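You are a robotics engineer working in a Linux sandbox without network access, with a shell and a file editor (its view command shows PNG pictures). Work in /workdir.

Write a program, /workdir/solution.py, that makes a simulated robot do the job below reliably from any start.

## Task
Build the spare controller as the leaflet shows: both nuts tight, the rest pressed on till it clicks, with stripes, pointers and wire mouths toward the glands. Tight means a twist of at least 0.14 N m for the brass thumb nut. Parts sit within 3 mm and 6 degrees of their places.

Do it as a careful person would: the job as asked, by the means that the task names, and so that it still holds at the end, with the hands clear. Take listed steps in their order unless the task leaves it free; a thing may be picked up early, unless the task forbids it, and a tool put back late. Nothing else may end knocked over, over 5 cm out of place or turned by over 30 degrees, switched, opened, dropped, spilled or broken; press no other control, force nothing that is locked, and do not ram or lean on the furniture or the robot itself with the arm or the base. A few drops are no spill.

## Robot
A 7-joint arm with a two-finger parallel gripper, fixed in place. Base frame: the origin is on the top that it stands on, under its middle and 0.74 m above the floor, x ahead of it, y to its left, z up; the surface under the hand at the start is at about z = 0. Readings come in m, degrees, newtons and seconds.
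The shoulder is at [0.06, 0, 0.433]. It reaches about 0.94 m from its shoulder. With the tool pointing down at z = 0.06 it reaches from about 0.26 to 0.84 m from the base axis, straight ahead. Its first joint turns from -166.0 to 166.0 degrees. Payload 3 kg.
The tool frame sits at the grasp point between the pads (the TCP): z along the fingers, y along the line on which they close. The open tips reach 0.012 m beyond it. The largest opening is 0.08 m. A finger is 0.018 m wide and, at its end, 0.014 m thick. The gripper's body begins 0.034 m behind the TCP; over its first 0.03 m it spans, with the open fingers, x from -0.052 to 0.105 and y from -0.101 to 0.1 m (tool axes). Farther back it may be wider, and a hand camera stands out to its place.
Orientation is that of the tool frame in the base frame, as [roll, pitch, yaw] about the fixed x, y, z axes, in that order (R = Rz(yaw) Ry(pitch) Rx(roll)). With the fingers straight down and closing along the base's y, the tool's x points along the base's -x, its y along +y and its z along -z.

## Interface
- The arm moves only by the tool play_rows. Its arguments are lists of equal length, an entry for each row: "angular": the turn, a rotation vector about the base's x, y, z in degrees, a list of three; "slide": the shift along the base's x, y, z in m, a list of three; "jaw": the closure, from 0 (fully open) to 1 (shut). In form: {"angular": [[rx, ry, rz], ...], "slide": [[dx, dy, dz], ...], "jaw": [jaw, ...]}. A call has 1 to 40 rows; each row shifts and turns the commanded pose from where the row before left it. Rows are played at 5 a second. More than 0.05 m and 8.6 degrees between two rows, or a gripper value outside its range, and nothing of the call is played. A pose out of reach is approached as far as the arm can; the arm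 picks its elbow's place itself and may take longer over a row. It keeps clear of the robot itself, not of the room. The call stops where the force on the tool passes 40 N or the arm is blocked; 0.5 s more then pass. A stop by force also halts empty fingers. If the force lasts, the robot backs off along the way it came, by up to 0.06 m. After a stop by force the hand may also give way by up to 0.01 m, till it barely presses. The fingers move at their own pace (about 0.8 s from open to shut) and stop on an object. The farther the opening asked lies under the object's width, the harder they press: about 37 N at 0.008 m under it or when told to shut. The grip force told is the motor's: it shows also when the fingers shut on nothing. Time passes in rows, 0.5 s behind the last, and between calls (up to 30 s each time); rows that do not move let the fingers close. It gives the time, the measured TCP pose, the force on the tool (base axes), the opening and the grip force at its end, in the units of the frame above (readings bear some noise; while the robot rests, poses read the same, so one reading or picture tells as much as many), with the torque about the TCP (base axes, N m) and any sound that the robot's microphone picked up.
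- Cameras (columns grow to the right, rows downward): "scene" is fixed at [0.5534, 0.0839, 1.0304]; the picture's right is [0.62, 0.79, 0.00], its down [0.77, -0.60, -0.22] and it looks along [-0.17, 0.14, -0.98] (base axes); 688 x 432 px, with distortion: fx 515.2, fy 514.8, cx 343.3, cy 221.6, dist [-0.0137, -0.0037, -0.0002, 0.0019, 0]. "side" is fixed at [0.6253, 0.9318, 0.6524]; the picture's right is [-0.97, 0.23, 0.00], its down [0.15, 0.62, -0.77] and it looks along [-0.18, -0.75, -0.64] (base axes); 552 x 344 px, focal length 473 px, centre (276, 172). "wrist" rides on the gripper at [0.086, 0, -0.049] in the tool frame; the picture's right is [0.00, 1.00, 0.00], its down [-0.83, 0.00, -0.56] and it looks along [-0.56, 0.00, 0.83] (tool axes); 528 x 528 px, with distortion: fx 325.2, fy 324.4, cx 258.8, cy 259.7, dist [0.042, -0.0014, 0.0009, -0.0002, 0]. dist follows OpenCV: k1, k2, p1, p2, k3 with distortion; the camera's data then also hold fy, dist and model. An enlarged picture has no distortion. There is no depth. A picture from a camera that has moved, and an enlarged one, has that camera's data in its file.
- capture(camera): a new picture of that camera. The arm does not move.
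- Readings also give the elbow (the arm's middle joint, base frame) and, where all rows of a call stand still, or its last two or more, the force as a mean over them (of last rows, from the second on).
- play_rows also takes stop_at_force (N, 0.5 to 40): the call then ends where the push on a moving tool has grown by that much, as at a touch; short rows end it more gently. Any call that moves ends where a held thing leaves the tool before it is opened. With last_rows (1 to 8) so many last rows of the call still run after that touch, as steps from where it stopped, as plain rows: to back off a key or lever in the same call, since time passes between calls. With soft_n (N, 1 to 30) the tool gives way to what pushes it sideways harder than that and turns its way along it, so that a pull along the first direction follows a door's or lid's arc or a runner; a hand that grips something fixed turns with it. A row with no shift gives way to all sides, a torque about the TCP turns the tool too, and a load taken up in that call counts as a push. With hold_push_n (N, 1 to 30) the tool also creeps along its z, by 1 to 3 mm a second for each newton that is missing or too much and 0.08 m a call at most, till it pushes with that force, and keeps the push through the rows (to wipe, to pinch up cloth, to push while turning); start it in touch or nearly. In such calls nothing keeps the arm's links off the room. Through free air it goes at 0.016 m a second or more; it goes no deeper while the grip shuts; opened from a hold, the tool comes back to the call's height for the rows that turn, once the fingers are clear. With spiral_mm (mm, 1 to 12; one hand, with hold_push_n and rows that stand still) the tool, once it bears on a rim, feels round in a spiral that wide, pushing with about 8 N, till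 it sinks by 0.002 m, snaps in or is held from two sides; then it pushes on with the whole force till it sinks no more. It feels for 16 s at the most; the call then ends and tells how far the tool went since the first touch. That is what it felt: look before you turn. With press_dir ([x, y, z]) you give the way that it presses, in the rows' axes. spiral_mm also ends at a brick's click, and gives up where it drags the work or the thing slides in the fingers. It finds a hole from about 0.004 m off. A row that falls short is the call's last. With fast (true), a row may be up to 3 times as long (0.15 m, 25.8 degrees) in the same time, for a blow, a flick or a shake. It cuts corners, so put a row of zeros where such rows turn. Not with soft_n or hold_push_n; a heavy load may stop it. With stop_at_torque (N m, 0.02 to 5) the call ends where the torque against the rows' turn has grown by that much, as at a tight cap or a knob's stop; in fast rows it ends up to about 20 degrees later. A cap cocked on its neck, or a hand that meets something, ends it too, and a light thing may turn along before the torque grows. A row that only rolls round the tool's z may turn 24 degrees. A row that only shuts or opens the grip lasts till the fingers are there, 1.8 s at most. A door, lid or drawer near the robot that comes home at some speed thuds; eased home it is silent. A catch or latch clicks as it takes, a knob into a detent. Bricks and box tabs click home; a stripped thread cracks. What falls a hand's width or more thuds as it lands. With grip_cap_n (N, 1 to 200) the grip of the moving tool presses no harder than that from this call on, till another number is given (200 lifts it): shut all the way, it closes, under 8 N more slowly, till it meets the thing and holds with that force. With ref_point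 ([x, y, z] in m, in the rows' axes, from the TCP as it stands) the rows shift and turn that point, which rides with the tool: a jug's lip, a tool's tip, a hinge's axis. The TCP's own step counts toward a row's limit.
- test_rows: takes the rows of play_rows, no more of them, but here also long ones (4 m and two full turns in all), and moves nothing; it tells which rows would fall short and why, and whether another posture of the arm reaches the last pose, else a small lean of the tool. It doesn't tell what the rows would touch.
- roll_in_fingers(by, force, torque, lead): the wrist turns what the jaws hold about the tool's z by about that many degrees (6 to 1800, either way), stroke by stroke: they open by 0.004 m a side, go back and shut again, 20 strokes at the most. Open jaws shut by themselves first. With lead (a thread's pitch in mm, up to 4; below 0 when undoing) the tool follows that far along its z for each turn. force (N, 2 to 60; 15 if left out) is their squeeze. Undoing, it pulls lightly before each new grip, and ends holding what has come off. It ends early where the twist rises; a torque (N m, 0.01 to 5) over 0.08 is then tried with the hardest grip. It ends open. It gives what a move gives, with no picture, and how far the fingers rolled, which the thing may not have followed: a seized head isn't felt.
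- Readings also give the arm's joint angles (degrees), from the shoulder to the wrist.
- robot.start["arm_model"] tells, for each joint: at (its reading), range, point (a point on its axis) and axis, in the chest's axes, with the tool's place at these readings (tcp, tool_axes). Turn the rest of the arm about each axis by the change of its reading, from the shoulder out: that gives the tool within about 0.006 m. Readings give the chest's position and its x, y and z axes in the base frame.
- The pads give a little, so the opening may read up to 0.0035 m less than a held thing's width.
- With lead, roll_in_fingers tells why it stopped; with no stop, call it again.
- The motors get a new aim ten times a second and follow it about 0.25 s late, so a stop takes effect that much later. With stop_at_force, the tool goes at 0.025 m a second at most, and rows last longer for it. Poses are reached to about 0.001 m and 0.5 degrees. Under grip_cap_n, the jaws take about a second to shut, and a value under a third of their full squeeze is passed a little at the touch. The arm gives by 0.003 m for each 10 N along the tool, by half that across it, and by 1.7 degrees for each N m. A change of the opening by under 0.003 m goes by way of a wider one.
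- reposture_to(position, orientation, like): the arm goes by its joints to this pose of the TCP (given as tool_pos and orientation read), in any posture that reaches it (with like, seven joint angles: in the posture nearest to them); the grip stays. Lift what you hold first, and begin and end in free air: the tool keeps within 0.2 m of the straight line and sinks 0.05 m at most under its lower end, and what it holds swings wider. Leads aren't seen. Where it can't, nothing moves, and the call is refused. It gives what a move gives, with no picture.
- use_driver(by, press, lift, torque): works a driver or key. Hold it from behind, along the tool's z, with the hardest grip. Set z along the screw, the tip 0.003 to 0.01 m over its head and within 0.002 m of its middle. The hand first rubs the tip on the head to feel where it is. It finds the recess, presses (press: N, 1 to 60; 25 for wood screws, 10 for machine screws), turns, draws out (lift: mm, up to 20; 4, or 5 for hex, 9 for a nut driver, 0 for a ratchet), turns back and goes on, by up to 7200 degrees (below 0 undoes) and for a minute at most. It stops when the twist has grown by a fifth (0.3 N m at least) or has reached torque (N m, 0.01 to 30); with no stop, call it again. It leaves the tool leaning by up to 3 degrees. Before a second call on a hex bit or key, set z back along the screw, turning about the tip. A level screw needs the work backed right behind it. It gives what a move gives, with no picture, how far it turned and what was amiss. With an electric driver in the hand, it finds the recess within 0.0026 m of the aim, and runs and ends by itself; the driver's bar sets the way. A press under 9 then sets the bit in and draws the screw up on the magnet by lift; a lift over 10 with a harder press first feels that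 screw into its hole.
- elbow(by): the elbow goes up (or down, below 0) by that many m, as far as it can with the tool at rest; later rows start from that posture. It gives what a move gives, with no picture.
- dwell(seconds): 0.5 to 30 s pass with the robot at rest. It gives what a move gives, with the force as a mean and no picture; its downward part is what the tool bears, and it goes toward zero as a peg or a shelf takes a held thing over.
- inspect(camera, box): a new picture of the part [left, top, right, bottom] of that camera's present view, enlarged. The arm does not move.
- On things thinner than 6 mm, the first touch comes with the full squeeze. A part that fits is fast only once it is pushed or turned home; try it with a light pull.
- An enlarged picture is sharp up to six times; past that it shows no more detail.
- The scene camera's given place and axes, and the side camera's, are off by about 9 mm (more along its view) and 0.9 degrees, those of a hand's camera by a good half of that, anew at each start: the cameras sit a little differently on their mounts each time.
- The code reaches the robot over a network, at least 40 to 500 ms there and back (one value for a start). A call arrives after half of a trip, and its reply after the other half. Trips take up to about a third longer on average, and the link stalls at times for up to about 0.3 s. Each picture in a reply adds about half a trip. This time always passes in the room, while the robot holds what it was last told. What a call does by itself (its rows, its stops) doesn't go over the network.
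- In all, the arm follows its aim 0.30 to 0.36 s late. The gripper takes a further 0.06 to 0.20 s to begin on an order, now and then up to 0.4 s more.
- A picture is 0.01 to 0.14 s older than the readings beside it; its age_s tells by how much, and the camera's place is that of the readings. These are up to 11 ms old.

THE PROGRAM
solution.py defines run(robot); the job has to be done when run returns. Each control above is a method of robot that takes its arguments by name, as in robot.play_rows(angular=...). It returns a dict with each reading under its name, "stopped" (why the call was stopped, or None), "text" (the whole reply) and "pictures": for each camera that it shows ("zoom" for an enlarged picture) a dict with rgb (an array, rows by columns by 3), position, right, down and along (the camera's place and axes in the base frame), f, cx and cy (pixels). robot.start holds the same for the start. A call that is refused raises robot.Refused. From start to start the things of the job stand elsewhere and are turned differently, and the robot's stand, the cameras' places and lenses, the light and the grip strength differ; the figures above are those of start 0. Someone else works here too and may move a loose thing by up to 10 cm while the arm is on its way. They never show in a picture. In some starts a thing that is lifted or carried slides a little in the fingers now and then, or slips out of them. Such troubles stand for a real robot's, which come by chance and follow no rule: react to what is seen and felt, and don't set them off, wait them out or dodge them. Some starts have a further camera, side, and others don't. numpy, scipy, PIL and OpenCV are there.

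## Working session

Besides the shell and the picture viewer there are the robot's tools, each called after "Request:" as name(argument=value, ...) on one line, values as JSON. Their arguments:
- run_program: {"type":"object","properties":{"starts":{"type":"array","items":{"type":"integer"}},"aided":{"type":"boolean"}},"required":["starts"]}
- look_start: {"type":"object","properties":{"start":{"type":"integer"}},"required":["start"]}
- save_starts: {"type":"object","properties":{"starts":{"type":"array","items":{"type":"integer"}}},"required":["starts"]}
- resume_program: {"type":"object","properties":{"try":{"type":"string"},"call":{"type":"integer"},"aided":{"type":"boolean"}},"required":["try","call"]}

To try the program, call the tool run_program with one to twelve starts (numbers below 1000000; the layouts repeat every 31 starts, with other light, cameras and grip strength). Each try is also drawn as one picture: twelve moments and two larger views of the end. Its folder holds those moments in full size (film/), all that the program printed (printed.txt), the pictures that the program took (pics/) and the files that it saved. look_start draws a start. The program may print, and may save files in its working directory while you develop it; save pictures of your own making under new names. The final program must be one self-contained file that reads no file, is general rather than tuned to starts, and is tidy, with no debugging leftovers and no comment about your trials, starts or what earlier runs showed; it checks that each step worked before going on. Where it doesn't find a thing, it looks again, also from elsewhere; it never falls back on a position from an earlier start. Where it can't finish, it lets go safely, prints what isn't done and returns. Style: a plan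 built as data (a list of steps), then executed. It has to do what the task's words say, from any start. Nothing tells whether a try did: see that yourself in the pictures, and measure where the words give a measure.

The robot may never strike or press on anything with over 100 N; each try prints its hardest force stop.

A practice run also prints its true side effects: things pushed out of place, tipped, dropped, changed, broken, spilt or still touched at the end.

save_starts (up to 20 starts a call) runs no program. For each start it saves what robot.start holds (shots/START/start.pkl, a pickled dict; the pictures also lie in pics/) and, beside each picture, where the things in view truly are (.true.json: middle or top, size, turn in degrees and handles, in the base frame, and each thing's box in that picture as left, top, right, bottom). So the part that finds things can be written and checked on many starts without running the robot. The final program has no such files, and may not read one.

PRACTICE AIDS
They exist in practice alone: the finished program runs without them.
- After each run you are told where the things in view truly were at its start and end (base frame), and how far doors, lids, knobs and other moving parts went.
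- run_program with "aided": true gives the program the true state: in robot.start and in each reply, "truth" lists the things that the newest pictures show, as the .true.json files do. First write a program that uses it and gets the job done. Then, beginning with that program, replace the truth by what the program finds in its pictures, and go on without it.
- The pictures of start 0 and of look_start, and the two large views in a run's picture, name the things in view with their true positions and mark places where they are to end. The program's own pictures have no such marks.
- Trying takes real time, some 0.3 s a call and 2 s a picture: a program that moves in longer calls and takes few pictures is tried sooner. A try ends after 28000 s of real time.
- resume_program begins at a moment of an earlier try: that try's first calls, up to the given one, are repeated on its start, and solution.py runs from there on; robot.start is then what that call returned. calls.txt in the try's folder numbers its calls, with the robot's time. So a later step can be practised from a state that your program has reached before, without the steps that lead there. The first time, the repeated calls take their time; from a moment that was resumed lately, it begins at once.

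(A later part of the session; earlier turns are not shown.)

```bash
cd /workdir && cat src/00* src/01_geom.py src/02_models.py 2>/dev/null
```

```text
import functools
import itertools
from types import SimpleNamespace

import cv2
import numpy as np
from scipy.optimize import least_squares
from scipy.spatial.transform import Rotation

# ---------------------------------------------------------------- geometry
# Lengths are in mm and angles in degrees. A pose is a 4 x 4 matrix.

X, Y, Z = np.eye(3)


def unit(v):
    return v / np.maximum(np.linalg.norm(v, axis=-1, keepdims=True), 1e-12)


def shift(*xyz):
    pose = np.eye(4)
    pose[:3, 3] = np.hstack(xyz)
    return pose


def turn(rotvec):
    pose = np.eye(4)
    pose[:3, :3] = cv2.Rodrigues(np.radians(np.asarray(rotvec, float)))[0]
    return pose


def inverse(pose):
    return np.linalg.inv(pose)


def apply(pose, points):
    return np.asarray(points) @ pose[:3, :3].T + pose[:3, 3]


def nudged(pose, twist):
    """The pose shifted by twist[:3] and turned about its own origin by twist[3:]."""
    moved = turn(twist[3:]) @ pose
    moved[:3, 3] = pose[:3, 3] + twist[:3]
    return moved


def twist_between(a, b):
    """The twist with which nudged() takes pose a to pose b."""
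    rotvec = Rotation.from_matrix(b[:3, :3] @ a[:3, :3].T).as_rotvec(degrees=True)
    return np.r_[b[:3, 3] - a[:3, 3], rotvec]


def gap(a, b):
    """The distance and the angle between two poses."""
    twist = twist_between(a, b)
    return np.linalg.norm(twist[:3]), np.linalg.norm(twist[3:])


def angle(u, v):
    return np.degrees(np.arccos(np.clip(unit(u) @ unit(v), -1, 1)))


def heading(v):
    return np.degrees(np.arctan2(v[1], v[0]))


def flat(x, y, yaw, z=0.0):
    return shift(x, y, z) @ turn(Z * yaw)


class Solid:
    """A convex prism: an anticlockwise outline drawn from z0 to z1, then placed."""

    def __init__(self, outline, z0, z1, paint, place=None, taper=1.0, bevel=0.0):
        outline = np.asarray(outline, float)
        count, middle = len(outline), outline.mean(0)
        low = np.c_[outline, np.full(count, z0)]
        high = np.c_[middle + (outline - middle) * taper, np.full(count, z1)]
        self.corners = apply(np.eye(4) if place is None else place, np.r_[low, high])
        self.paint, self.bevel = paint, bevel
        self.shade = {"white": 1, "black": -1}.get(paint, 0) * (z1 - z0 < 0.1)  # of a mark against its face
        ring = [(i, (i + 1) % count) for i in range(count)]
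        self.faces = [[i, j, j + count, i + count] for i, j in ring]
        self.faces += [list(range(count))[::-1], list(range(count, 2 * count))]
        a, b, c = (self.corners[[face[k] for face in self.faces]] for k in range(3))
        self.normals = unit(np.cross(b - a, c - b))
        self.offsets = (self.normals * a).sum(1)
        # Each edge: its two corners, then the two faces that meet in it.
        self.edges = np.array([edge for i, j in ring for edge in (
            (i, j, i, count), (i + count, j + count, i, count + 1), (j, j + count, i, j))])


def oblong(x, y, width, depth, radius=0.0):
    signs = np.array([(1, 1), (-1, 1), (-1, -1), (1, -1)])
    corners = (x, y) + signs * (width / 2 - radius, depth / 2 - radius)
    if not radius:
        return corners
    arcs = np.radians(90 * np.arange(4)[:, None] + np.linspace(0, 90, 5))
    return (corners[:, None] + radius * np.stack([np.cos(arcs), np.sin(arcs)], -1)).reshape(-1, 2)


def circle(x, y, diameter, sides=24):
    around = np.radians(np.arange(sides) * 360 / sides)
    return (x, y) + diameter / 2 * np.c_[np.cos(around), np.sin(around)]


def block(x, y, width, depth, z0, z1, paint, **more):
    return Solid(oblong(x, y, width, depth), z0, z1, paint, **more)


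def post(x, y, diameter, z0, z1, paint, sides=24, **more):
    return Solid(circle(x, y, diameter, sides), z0, z1, paint, **more)


def mark(outline, z, paint, place=None):
    """A flat patch on a face."""
    return Solid(outline, z - 0.01, z + 0.03, paint, place)


class Shape:
    """A thing made of solids, with sample points on its edges and faces, that far apart."""

    def __init__(self, solids, spacing=1.0):
        self.solids, self.spacing = solids, spacing
        self.corners = np.concatenate([s.corners for s in solids])
        self.low, self.high = self.corners.min(0), self.corners.max(0)
        self.middle = (self.low + self.high) / 2
        self.radius = np.linalg.norm(self.corners - self.middle, axis=1).max()
        self.middles = np.array([s.corners.mean(0) for s in solids])
        self.radii = np.array([np.linalg.norm(s.corners - s.corners.mean(0), axis=1).max() for s in solids])

    def distance(self, points, most=1e3, paint=None):
        """A lower bound of each point's distance (in the shape's frame), told up to most."""
        distances = np.full(len(points), float(most))
        close = np.flatnonzero(np.abs(points - self.middle).max(1, initial=0) < self.radius + most)
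        points = points[close]
        for solid in self.solids:
            if paint in (None, solid.paint):
                boxed = (points > solid.corners.min(0) - most) & (points < solid.corners.max(0) + most)
                near = np.flatnonzero(boxed.all(1))
                outside = (points[near] @ solid.normals.T - solid.offsets).max(1)
                distances[close[near]] = np.minimum(distances[close[near]], outside)
        return distances

    def hides(self, points, eye):
        """Which of the points (in the shape's frame) it hides from the eye."""
        hidden, rays = np.zeros(len(points), bool), eye - points
        lengths, offs = np.linalg.norm(rays, axis=1), eye - self.middles
        passes = (offs ** 2).sum(1, keepdims=True) - (offs @ rays.T / lengths) ** 2 < self.radii[:, None] ** 2
        for solid, passing in zip(self.solids, passes):
            near = np.flatnonzero(passing & ~hidden)
            if len(near):
                room, rate = solid.offsets[:, None] - solid.normals @ points[near].T, solid.normals @ rays[near].T
                reached = room / np.where(np.abs(rate) < 1e-9, 1e-9, rate)
                enter = np.where(rate <= -1e-9, reached, 0).max(0)
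                leave = np.where(rate > -1e-9, reached, 1).min(0)
                hidden[near] = (leave - enter) * lengths[near] > 0.02
        return hidden

    def edges(self):
        """Samples along the edges, less those where two solids of one paint lie flush."""
        ends = np.concatenate([s.corners[s.edges[:, :2]] for s in self.solids])
        sides = np.concatenate([s.normals[s.edges[:, 2:]] for s in self.solids])
        owners = [s for s in self.solids for _ in s.edges]
        lengths = np.linalg.norm(ends[:, 1] - ends[:, 0], axis=1)
        sharp = (sides[:, 0] * sides[:, 1]).sum(1) < 0.8
        counts = np.diff(np.round(np.r_[0, np.cumsum(lengths * (lengths > 0.1))] / self.spacing)).astype(int)
        edge = np.repeat(np.arange(len(counts)), counts)
        part_way = np.concatenate([(np.arange(n) + 1) / (n + 1) for n in counts])
        points = ends[edge, 0] + (ends[edge, 1] - ends[edge, 0]) * part_way[:, None]
        paints = np.array([s.paint for s in owners])[edge]
        keep = np.ones(len(edge), bool)
        for paint in set(paints):
            own = np.flatnonzero((paints == paint) & sharp[edge])
            a, b = 0.3 * sides[edge[own]].transpose(1, 0, 2)
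            before, behind, beyond = (self.distance(points[own] + by, 1, paint) < 0 for by in (a - b, b - a, a + b))
            keep[own] = ~((before != behind) & ~beyond)
        edge = edge[keep]
        return SimpleNamespace(points=points[keep], tangents=unit(ends[edge, 1] - ends[edge, 0]), sides=sides[edge],
                               sharp=sharp[edge], bevels=np.array([s.bevel for s in owners])[edge],
                               shades=np.array([s.shade for s in owners])[edge])

    def edges_seen(self, eye):
        """The visible edge samples: their places, tangents, ways outward across the view and shades."""
        edges = self.edges
        sight = unit(eye - edges.points)
        facing = np.einsum("nkj,nj->nk", edges.sides, sight) > 0
        outline = facing[:, 0] != facing[:, 1]
        across = np.cross(edges.tangents, sight)
        seen = (outline | facing.all(1) & edges.sharp) & (np.linalg.norm(across, axis=1) > 0.25)
        points, outward, across = edges.points[seen], edges.sides[seen].sum(1), unit(across[seen])
        sideways = np.where(edges.shades[seen, None], edges.sides[seen, 0], outward)
        across *= np.where((across * sideways).sum(1) < 0, -1, 1)[:, None]
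        clear = ~self.hides(points + 0.12 * unit(outward), eye)
        rounding = np.where(outline[seen, None], across, unit(outward)) - outward
        points = points + (edges.bevels * edges.sharp)[seen, None] * rounding
        return points[clear], edges.tangents[seen][clear], across[clear], edges.shades[seen][clear]

    @functools.cache
    def skin(self, spacing):
        """Samples spread evenly over the open faces, with their normals and paints."""
        fans = [(s.corners[[face[0], b, c]], normal, s.paint) for s in self.solids
                for face, normal in zip(s.faces, s.normals) for b, c in zip(face[1:], face[2:])]
        corners, normals, paints = map(np.array, zip(*fans))
        areas = np.linalg.norm(np.cross(corners[:, 1] - corners[:, 0], corners[:, 2] - corners[:, 0]), axis=1) / 2
        fan = np.searchsorted(np.cumsum(areas), np.arange(0.5 * spacing ** 2, areas.sum(), spacing ** 2))
        shares = np.arange(1, len(fan) + 1)[:, None] * (0.7548777, 0.5698403) % 1
        shares = np.where(shares.sum(1, keepdims=True) > 1, 1 - shares, shares)
        points = corners[fan, 0] + np.einsum("nk,nkj->nj", shares, corners[fan, 1:] - corners[fan, :1])
        free = self.distance(points + 0.015 * normals[fan], 1) > 0
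        return SimpleNamespace(points=points[free], normals=normals[fan][free], paints=paints[fan][free])


# ---------------------------------------------------------------- the things of the job
# Case and board share a frame: x along the long side, the glands toward -y.
# A part's origin is where it bears on its seat, with z up and its marked side toward -y.

FRONT = turn(X * 90)  # stands an outline up, facing -y
PIN = 7.4  # the length of pins, blades and plug feet
FLOOR, RIM, WALL = 8.0, 25.5, 65.0  # the case's inner level, its height, and half its depth
POST = 16.0  # the board's level in the case
STUDS = ((-72, 36), (72, -14))
SOCKET = 10.0  # the sockets' level on the board
WAY = 7.62  # the plugs' pitch


def pair(x, y, apart, width, depth, z, paint):
    return [mark(oblong(x + side * apart, y, width, depth), z, paint) for side in (-1, 1)]


def pins(apart, width, depth, paint):
    return [block(side * apart, 0, width, depth, -PIN, 0, paint) for side in (-1, 1)]


def case_solids():
    outer, inner = oblong(0, 0, 191.7, 129.8, 9.2), oblong(0, 0, 185.2, 123.2, 6.7)
    solids = [Solid([outer[k - 1], outer[k], inner[k], inner[k - 1]], 3, RIM, "pale") for k in range(len(outer))]
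    solids.append(Solid(inner, 3, FLOOR, "pale"))
    for x, y in STUDS + ((-72, -42), (72, -42), (72, 42), (0, 36), (0, -36), (40, 0), (-40, 0)):
        solids.append(post(x, y, 11, FLOOR, POST - 0.2, "pale", 16, taper=0.8))
    solids += [post(x, y, 5, POST - 1, 30.5, "steel", 12) for x, y in STUDS]
    for side in (-1, 1):
        solids += [block(105 * side, 0, 22, 43.4, 0, 4.3, "pale"), post(107.4 * side, 0, 8.7, 4, 9, "steel", 12)]
    return solids + [post(x, 13.7, 19, WALL - 1, WALL + 18.5, "black", 12, place=FRONT) for x in (-50, -12, 32)]


def board_solids():
    solids = [block(0, 0, 166, 104, 0, 2, "blue")]
    for x, y in STUDS:
        solids += [mark(circle(x, y, 13.5), 2, "steel"), mark(circle(x, y, 6.6), 2.02, "any")]
    for x in (-36, -4):
        solids += [block(x, 32.7, 22, 17.6, 2, SOCKET, "black"), mark(oblong(x, 25.3, 8.1, 2.7), SOCKET, "white")]
        solids += pair(x, 33, 5, 4.9, 4.9, SOCKET, "black")
    solids += [block(-52, -2.2, 25, 18.5, 2, SOCKET, "black")] + pair(-52, -2, 6, 8.7, 4.1, SOCKET, "black")
    solids += [block(38, -0.1, 30.6, 11.2, 2, SOCKET, "black")] + pair(38, 0, 8, 10.8, 4.2, SOCKET, "black")
    for x, ways in ((-50, 2), (-12, 3), (32, 4)):
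        solids.append(block(x, -36, ways * WAY + 3.2, 13, 2, SOCKET, "green"))
        solids.append(mark(oblong(x, -36, ways * WAY - 0.6, 9.2), SOCKET, "any"))
    for x in (34, 66):
        solids += [block(x, 34, 12, 12, 2, 9.7, "blue"), post(x, 34, 5, 9.7, 20, "steel", 12)]
    return solids + [block(5 * fin, 1, 2, 18, 2, 26, "steel") for fin in range(-3, 4)]


def short_holder_solids():
    solids = [block(0, 0, 156, 48, 0, 5, "grey", bevel=1)]
    for x in (-55, 0):
        solids += [block(x, 0, 27, 22, 5, 14, "grey")] + pair(x, 0, 5, 4.2, 4.2, 14, "any")
    return solids + [block(55, 0, 30, 23, 5, 14, "grey")] + pair(55, 0, 6, 8.2, 3.5, 14, "any")


def long_holder_solids():
    solids = [block(0, 0, 204, 48, 0, 5, "grey", bevel=1), block(-78, 0, 35, 16, 5, 14, "grey")]
    for x, ways in ((-25.75, 2), (22.5, 3), (78.5, 4)):
        solids += [block(x, 0, ways * WAY + 7.1, 17, 5, 14, "grey"), mark(oblong(x, 0, ways * WAY + 0.9, 10), 14, "any")]
    return solids + pair(-78, 0, 8, 10, 3.4, 14, "any")


def capacitor_solids():
    around = np.radians(np.linspace(-116, -64, 4))
    arc = np.c_[np.cos(around), np.sin(around)]
    stripe = Solid(np.r_[11.2 * arc, 9.2 * arc[[-1, 0]]], 0.9, 34.1, "white", bevel=0.3)
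    body = post(0, 0, 21.8, 0, 34, "black", bevel=1, place=turn(Z * 7.5))
    return [body, stripe, mark(circle(0, 0, 17.2), 34, "steel")] + pins(5, 2, 2, "steel")


def plug_solids(ways):
    solids = [block(0, 0, ways * WAY + 0.7, 14, 0, 17, "green", bevel=0.6),
              block(0, 0, ways * WAY - 1.2, 8, -PIN, 0, "green")]
    for x in (np.arange(ways) - (ways - 1) / 2) * WAY:
        solids += [mark(circle(x, 0.7, 5.4, 16), 17, "steel"), mark(oblong(x, 7.3, 5.1, 5.1), 7, "black", FRONT)]
    return solids


class Kind:
    """A sort of thing: its shape and chief paint, and for a part the size of its body.

    alike is the least turn about z after which it looks the same; bulk is what the hand keeps clear of."""

    def __init__(self, name, solids, paint, size=None, alike=360, is_round=False, spacing=0.8, bulk=None):
        self.name, self.paint, self.size, self.alike, self.is_round = name, paint, size, alike, is_round
        self.shape, self.bulk = Shape(solids, spacing), bulk or solids
        self.centre = Z * size[2] / 2 if size else self.shape.middle


CASE = Kind("case", case_solids(), "pale", spacing=2.0)
CASE_BLOCK = Shape([Solid(oblong(0, 0, 191.7, 129.8, 9.2), 3, RIM, "not wood"), block(0, 0, 232, 43.4, 0, 4.3, "not wood")]
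                   + [post(x, 13.7, 19, WALL - 1, WALL + 17, "not wood", 8, place=FRONT) for x in (-50, -12, 32)])
BOARD = Kind("circuit board", board_solids(), "blue", spacing=1.5)
SHORT_HOLDER = Kind("short holder", short_holder_solids(), "grey", spacing=1.5)
LONG_HOLDER = Kind("long holder", long_holder_solids(), "grey", spacing=1.5)
LEAFLET = Kind("leaflet", [block(0, 151, 422, 302, -1, 0, "not wood", place=turn(X * 61))], "not wood", spacing=5.0,
               bulk=[block(0, 100 + 0.277 * z, 426, 200 - 0.554 * z, 0, z + 7, "any") for z in range(0, 264, 7)]
               + [block(0, 680, 3000, 1000, 0, 1000, "any")])  # with the wall behind it
PLATE = Kind("robot's plate", [block(5, 32, 310, 364, 0, 100, "not wood")], "not wood")

CAPACITOR = Kind("capacitor", capacitor_solids(), "black", (22, 22, 34), is_round=True)
RELAY = Kind("relay", [block(0, 0, 24, 18, 0, 25, "orange", bevel=0.7)] + pins(6, 6, 1.4, "brass"),
             "orange", (24, 18, 25), alike=180)
FUSE = Kind("fuse", [block(0, 0, 28, 8.2, 0, 18, "yellow", bevel=0.6), block(0, 0, 29.2, 9.2, 18, 21, "yellow", bevel=0.5)]
            + pins(8, 8, 1.4, "steel"), "yellow", (29.2, 9.2, 21), alike=180)
PLUGS = {ways: Kind(f"{ways}-way plug", plug_solids(ways), "green", (ways * WAY + 0.7, 14, 17)) for ways in (2, 3, 4)}
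KNOB = Kind("knob", [post(0, 0, 16.2, 0, 15.3, "black"), post(0, 0, 14.4, 14, 16.8, "black"),
                     mark(oblong(0, -3.6, 1.5, 7.3), 16.8, "white"), mark(oblong(0, 8.5, 1.5, 15), 8.2, "white", FRONT)],
            "black", (15.6, 15.6, 16.8), is_round=True, spacing=0.6)
NUT = Kind("thumb nut", [post(0, 0, 11.7, 0, 9, "brass"), post(0, 0, 18.8, 9, 19, "brass", bevel=0.7),
                         mark(circle(0, 0, 5.9), 19, "black")], "brass", (19, 19, 19), alike=0, is_round=True)
PARTS = (CAPACITOR, RELAY, FUSE, *PLUGS.values(), KNOB, NUT)
```

```bash
cd /workdir && cat src/03_view.py src/04_world.py src/05_kinematics.py
```

```text
# ---------------------------------------------------------------- pictures and edge fitting

def camera_pose(picture):
    pose = shift(1000 * np.asarray(picture["position"]))
    axes = np.stack([picture[name] for name in ("right", "down", "along")], 1)
    pose[:3, :3] = Rotation.from_matrix(axes).as_matrix()
    return pose


class View:
    """One picture without distortion, taken from that tool pose by a camera on that mount."""

    def __init__(self, picture, tool, mount):
        self.rgb, self.focus = picture["rgb"], float(picture["f"])
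        self.centre = np.array([picture["cx"], picture["cy"]], float)
        self.size = np.array(self.rgb.shape[1::-1])
        self.usable = np.full(self.rgb.shape[:2], 255, np.uint8)
        self.lens = np.array([[self.focus, 0, self.centre[0]], [0, self.focus, self.centre[1]], Z])
        if "dist" in picture:
            real = self.lens.copy()
            real[1, 1] = picture.get("fy", self.focus)
            self.rgb, self.usable = (cv2.undistort(image, real, np.asarray(picture["dist"], float), None, self.lens)
                                     for image in (self.rgb, self.usable))
        self.usable = cv2.erode(self.usable // 255, np.ones((7, 7), np.uint8), borderValue=0)
        self.tool, self.pose = tool, tool @ mount
        self.paint_odds = self.range = None

    @property
    def eye(self):
        return self.pose[:3, 3]

    def project(self, points):
        seen = (points - self.eye) @ self.pose[:3, :3]
        return self.centre + self.focus * seen[..., :2] / np.maximum(seen[..., 2:], 1.0)

    def rays(self, pixels):
        pixels = (np.asarray(pixels, float) - self.centre) / self.focus
        return unit(np.concatenate([pixels, np.ones_like(pixels[..., :1])], -1) @ self.pose[:3, :3].T)

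    def on_level(self, pixels, z):
        rays = self.rays(pixels)
        return self.eye + rays * (z - self.eye[2]) / np.minimum(rays[..., 2:], -1e-3)

    def read(self, image, points):
        """An image's values where the points appear; those beyond it get its border's."""
        columns, rows = np.moveaxis(np.clip(self.project(points) + 0.5, 0, self.size - 1).astype(int), -1, 0)
        return image[rows, columns]

    def shows(self, points):
        return self.read(self.usable, points) > 0

    def covered(self, solids, pose, grown=0):
        """The pixels that these solids cover, and so many more around them."""
        mask = np.zeros_like(self.usable)
        for solid in solids:
            corners = apply(pose, solid.corners)
            if ((corners - self.eye) @ self.pose[:3, 2]).max() > 0:
                outline = np.clip(self.project(corners), -2e4, 2e4).round().astype(np.int32)
                cv2.fillConvexPoly(mask, cv2.convexHull(outline), 1)
        return cv2.dilate(mask, np.ones((2 * round(grown) + 1,) * 2, np.uint8)) > 0

    def scale(self, point):
        """Pixels for each mm at that point."""
        return self.focus / max((point - self.eye) @ self.pose[:3, 2], 1.0)

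    def blurred(self, sigma):
        return self.blur_level(max(0, round(2 * np.log2(max(sigma, 0.1) / 0.7))))

    @functools.lru_cache(12)
    def blur_level(self, level):
        return cv2.GaussianBlur(self.rgb.astype(np.float32), (0, 0), 0.7 * 2 ** (level / 2))


def sample(image, pixels):
    """The image's values at a two-dimensional array of pixel places."""
    return cv2.remap(image, pixels.astype(np.float32), None, cv2.INTER_LINEAR, borderMode=cv2.BORDER_REPLICATE)


CONTRASTS = np.array([[0.58, 2, 0], [0.58, -2, 2], [0.58, 0, -2]])  # a change of hue counts more than a shadow


class EdgeSearch:
    """The colour steps that a view shows beside the edges of a placed shape."""

    def __init__(self, view, shape, pose, reach, others=()):
        self.view = view
        points, tangents, across, shades = shape.edges_seen(apply(inverse(pose), view.eye))
        world = apply(pose, points)
        keep = view.shows(world)
        for other, place in others:
            back = inverse(place)
            keep &= ~other.hides(apply(back, world), apply(back, view.eye))
        self.points, world = points[keep], world[keep]
        self.across = across[keep] @ pose[:3, :3].T
        self.levels, self.strength = np.zeros((2, len(world), 1))
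        if not len(world):
            return
        scale = view.scale(world.mean(0))
        step = max(reach / 12, 0.7 / scale)
        count = int(np.ceil(reach / step)) + 2
        steps = step * np.arange(-count, count + 1)
        line = world[:, None] + self.across[:, None] * steps[:, None]
        along = (tangents[keep] @ pose[:3, :3].T)[:, None] * max(0.3, 1.5 / scale)
        image = view.blurred(0.6 * step * scale)
        colours = sum(sample(image, view.project(line + k * along)) for k in (-1, 0, 1)) / 3
        rise = np.linalg.norm((colours[:, 2:] - colours[:, :-2]) @ CONTRASTS, axis=2)
        contrast = (rise / (colours[:, 1:-1].mean(2) + 40))[:, 1:-1]
        before, here, after = rise[:, :-2], rise[:, 1:-1], rise[:, 2:]
        peak = (here > before) & (here >= after) & view.shows(line[:, 2:-2])
        peak &= (colours[:, 3:-1] - colours[:, 1:-3]).sum(2) * shades[keep, None] <= 0
        fraction = 0.5 * (before - after) / np.minimum(before - 2 * here + after, -1e-6)
        self.strength = peak * contrast ** 2 / (contrast ** 2 + 0.07 ** 2)
        self.strength *= np.sqrt(contrast / (contrast + 0.3))
        self.levels = (world * self.across).sum(1)[:, None] + steps[2:-2] + step * fraction * peak

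    def match(self, world, width):
        """For each sample at its present place: the way to the best step, and its weight."""
        misses = self.levels - (world * self.across).sum(1)[:, None]
        weights = self.strength / (1 + (misses / width) ** 2) ** 2
        best = np.arange(len(world)), weights.argmax(1)
        return misses[best], weights[best]

    def slopes(self, world, origin):
        """How the samples move across their edges under a twist about the origin."""
        return np.c_[self.across, np.radians(np.cross(world - origin, self.across))]


def fit_edges(shape, pose, views, reaches, spread=(5, 5, 5, 20, 20, 20), axes=None, others=()):
    """Refine a pose on the views' edges, within the spread (along the axes) of the guess.

    Each view may be shifted a little against the rest. Returns the pose and each edge sample's support."""
    axes = np.kron(np.eye(2), np.eye(3) if axes is None else axes)
    prior = axes @ np.diag(np.asarray(spread, float) ** -2) @ axes.T
    guess, supports, offsets = pose, [], np.zeros((len(views), 3))
    for reach in reaches:
        searches = [EdgeSearch(view, shape, shift(by) @ pose, reach, others) for view, by in zip(views, offsets)]
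        for width in reach * np.array([0.8, 0.6, 0.45, 0.35, 0.3]):
            stiffness = np.repeat([0.03 * len(search.points) / width ** 2 + 10 for search in searches], 3)
            normal = np.diag(np.r_[np.zeros(6), stiffness])
            normal[:6, :6] = prior
            pull, supports = np.r_[prior @ twist_between(pose, guess), -stiffness * offsets.ravel()], []
            for search, by, own in zip(searches, offsets, np.eye(len(views))):
                world = apply(pose, search.points) + by
                misses, weights = search.match(world, width)
                slopes = np.c_[search.slopes(world, pose[:3, 3]), np.kron(own, search.across)]
                normal += slopes.T * weights @ slopes / width ** 2
                pull += slopes.T @ (weights * misses) / width ** 2
                supports.append(weights)
            step = np.linalg.solve(normal, pull)
            pose, offsets = nudged(pose, step[:6]), offsets + step[6:].reshape(-1, 3)
    return pose, np.concatenate([[0.0], *supports])


def fit_mount(shape, pose, views, mount, nominal, reaches, spread):
    """Refine the hand camera's mount together with the pose of a thing that all views show."""
    prior, guess, support = np.diag(np.r_[spread, [8] * 3, [1] * 3].astype(float) ** -2), pose, 0.0
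    for reach in reaches:
        searches = [EdgeSearch(view, shape, pose, reach) for view in views]
        for width in reach * np.array([0.8, 0.6, 0.45, 0.35, 0.3]):
            normal, supports = prior.copy(), []
            pull = prior @ np.r_[twist_between(pose, guess), twist_between(mount, nominal)]
            for search in searches:
                view = search.view
                world = apply(view.pose @ inverse(view.tool @ mount) @ pose, search.points)
                misses, weights = search.match(world, width)
                slopes = np.c_[search.slopes(world, pose[:3, 3]),
                               -search.slopes(world, view.eye) @ np.kron(np.eye(2), view.tool[:3, :3])]
                normal += slopes.T * weights @ slopes / width ** 2
                pull += slopes.T @ (weights * misses) / width ** 2
                supports.append(weights)
            step = np.linalg.solve(normal, pull)
            pose, mount = nudged(pose, step[:6]), nudged(mount, step[6:])
        support = np.concatenate(supports).mean()
        for view in views:
            view.pose = view.tool @ mount
    return pose, mount, support


# ---------------------------------------------------------------- the hand and the room

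TIP = 12.3  # how far the fingers reach beyond the TCP
SIDEWAYS = np.eye(4)[:, [1, 2, 0, 3]]  # draws an outline in y and z along x
FINGER = Shape([block(0, 7, 18, 14, -6, TIP, "any"),
                Solid([(0, -36), (26, -36), (26, -23), (14, -6), (0, -6)], -10.5, 10.5, "any", SIDEWAYS)], 4)
PALM = Shape([block(0, 0, 48, 202, -50, -34, "any"), block(0, 0, 64, 204, -110, -46, "any"),
              block(-42, 0, 24, 30, -86, -48, "any"), post(0, 0, 110, -240, -110, "any", 8),
              Solid([(60, -72), (98, -47), (115, -70), (80, -100), (30, -100)][::-1], -25, 25, "any", FRONT)], 14)


def hull_points(shape):
    return np.r_[shape.corners, shape.edges.points, shape.skin(1.3 * shape.spacing).points]


FINGER_POINTS, PALM_POINTS = hull_points(FINGER), hull_points(PALM)


def finger_points(opening):
    one = FINGER_POINTS + Y * opening / 2
    return np.r_[one, one * (1, -1, 1)]


def carried(poses, points):
    """The points under each pose of a batch."""
    poses = np.asarray(poses, np.float32)
    return np.asarray(points, np.float32) @ poses[:, :3, :3].transpose(0, 2, 1) + poses[:, None, :3, 3]


def hand_points(opening):
    return np.r_[PALM_POINTS, finger_points(opening)]


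class Terrain:
    """The heights of placed solids over the table, in cells of 1 mm."""

    CORNER, CELLS = np.array([-400, -1100]), (2200, 1550)

    def __init__(self, placed, ground=0.0):
        self.heights, self.widened = np.zeros(self.CELLS, np.float32), {}
        outlines = [apply(pose, solid.corners) for solids, pose in placed for solid in solids]
        for corners in sorted(outlines, key=lambda corners: corners[:, 2].max()):
            hull = cv2.convexHull(np.round(16 * (corners[:, :2] - self.CORNER)).astype(np.int32))
            cv2.fillConvexPoly(self.heights, hull, float(corners[:, 2].max()), shift=4)
        self.heights = np.maximum(self.heights, ground, dtype=np.float32)

    def under(self, points, margin):
        """The least heights at these places that keep that margin from everything."""
        if margin not in self.widened:
            form = cv2.MORPH_ELLIPSE if margin < 7 else cv2.MORPH_RECT
            heights = cv2.dilate(self.heights, cv2.getStructuringElement(form, (2 * margin + 1,) * 2))
            self.widened[margin] = np.where(heights > 0, heights + margin, np.float32(0.8 if margin < 7 else margin))
        cells = np.clip((points[..., :2] - self.CORNER + 0.5).astype(int), 0, np.array(self.CELLS[::-1]) - 1)
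        return self.widened[margin][cells[..., 1], cells[..., 0]]

    def depth(self, points, margin):
        """How deep each set of points comes within that margin of anything; 0 if it stays clear."""
        return np.maximum(0, (self.under(points, margin) - points[..., 2]).max(-1))


# ---------------------------------------------------------------- kinematics

def pose_of(reading):
    pose = shift(1000 * np.asarray(reading["tool_pos"]))
    pose[:3, :3] = Rotation.from_euler("xyz", reading["orientation"], degrees=True).as_matrix()
    return pose


def pointing_down(camera_side, tilt=0.0):
    """The tool with its camera toward that heading and raised by the tilt."""
    return turn(Z * camera_side) @ turn(X * 180) @ turn(Y * tilt)


class Kinematics:
    """The arm's joints and tool poses, for whole batches at a time."""

    SPARE = 6  # kept from the ends of each joint's range

    def __init__(self, start):
        model, chest = start["arm_model"], 1000 * np.asarray(start["chest position"])
        self.rest = np.asarray(model["at"], float)
        self.low, self.high = np.asarray(model["range"], float).T + [[self.SPARE], [-self.SPARE]]
        self.points = 1000 * np.asarray(model["point"]) + chest
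        self.axes = unit(np.asarray(model["axis"], float))
        self.tool = shift(1000 * np.asarray(model["tcp"]) + chest)
        self.tool[:3, :3] = Rotation.from_matrix(np.transpose(model["tool_axes"])).as_matrix()

    def forward(self, joints):
        """The tool's poses, and a point on and the way of each joint's axis."""
        chain = np.tile(np.eye(4), (len(joints), 1, 1))
        points, axes = [], []
        for point, axis, by in zip(self.points, self.axes, np.radians(joints - self.rest).T):
            points.append(chain[:, :3, :3] @ point + chain[:, :3, 3])
            axes.append(chain[:, :3, :3] @ axis)
            cross, by = np.cross(np.eye(3), axis), by[:, None, None]
            step = np.tile(np.eye(4), (len(joints), 1, 1))
            step[:, :3, :3] += np.sin(by) * cross + (1 - np.cos(by)) * (cross @ cross)
            step[:, :3, 3] = point - step[:, :3, :3] @ point
            chain = chain @ step
        return chain @ self.tool, np.stack(points, 1), np.stack(axes, 1)

    def follow(self, goals, joints, rounds=25):
        """Joints for the goals, found from those given, and whether each goal is reached."""
        goals, joints = np.asarray(goals), np.array(joints, float)
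        upright = np.array([0, 0, 0.05, 0, 0.015, 0, 0])
        for _ in range(rounds):
            tools, points, axes = self.forward(joints)
            turns = Rotation.from_matrix(goals[:, :3, :3] @ tools[:, :3, :3].transpose(0, 2, 1))
            errors = np.c_[goals[:, :3, 3] - tools[:, :3, 3], 5 * turns.as_rotvec(degrees=True)]
            slopes = np.concatenate([np.radians(np.cross(axes, tools[:, None, :3, 3] - points)), 5 * axes], 2)
            excess = joints - np.clip(joints, self.low, self.high)
            stiffness = upright ** 2 + 4.0 * (excess != 0) + 1e-3 + 2e-5 * (errors ** 2).sum(1, keepdims=True)
            normal = slopes @ slopes.transpose(0, 2, 1) + stiffness[:, None] * np.eye(7)
            pull = slopes @ errors[..., None] - (upright ** 2 * joints + 4.0 * excess)[..., None]
            step = np.linalg.solve(normal, pull)[..., 0]
            joints += step * np.minimum(1, 25 / np.abs(step).max(1, keepdims=True, initial=1e-9))
        return joints, (np.linalg.norm(errors, axis=1) < 1.0) & (np.abs(excess).max(1) < 2)

    def solve(self, goals):
        """A plain posture for each goal, and its strain (infinite if out of reach)."""
        goals = np.asarray(goals)
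        bearing = heading(goals[:, :3, 3].T)
        seeds = np.tile([0.0, 35, 0, 115, 0, 30, 0], (len(goals), 1))
        middle = (self.low[6] + self.high[6]) / 2
        seeds[:, 0] = bearing
        seeds[:, 6] = (bearing - heading(goals[:, :3, 0].T) - middle) % 360 - 180 + middle
        joints, reached = self.follow(goals, seeds)
        room = np.minimum(joints - self.low, self.high - joints)
        strain = np.maximum(0, 1 - room / 12).sum(1) + np.abs(joints[:, 2]) / 20 + np.abs(joints[:, 4]) / 90
        return joints, np.where(reached & (np.abs(joints[:, 2]) < 40), strain, np.inf)
```

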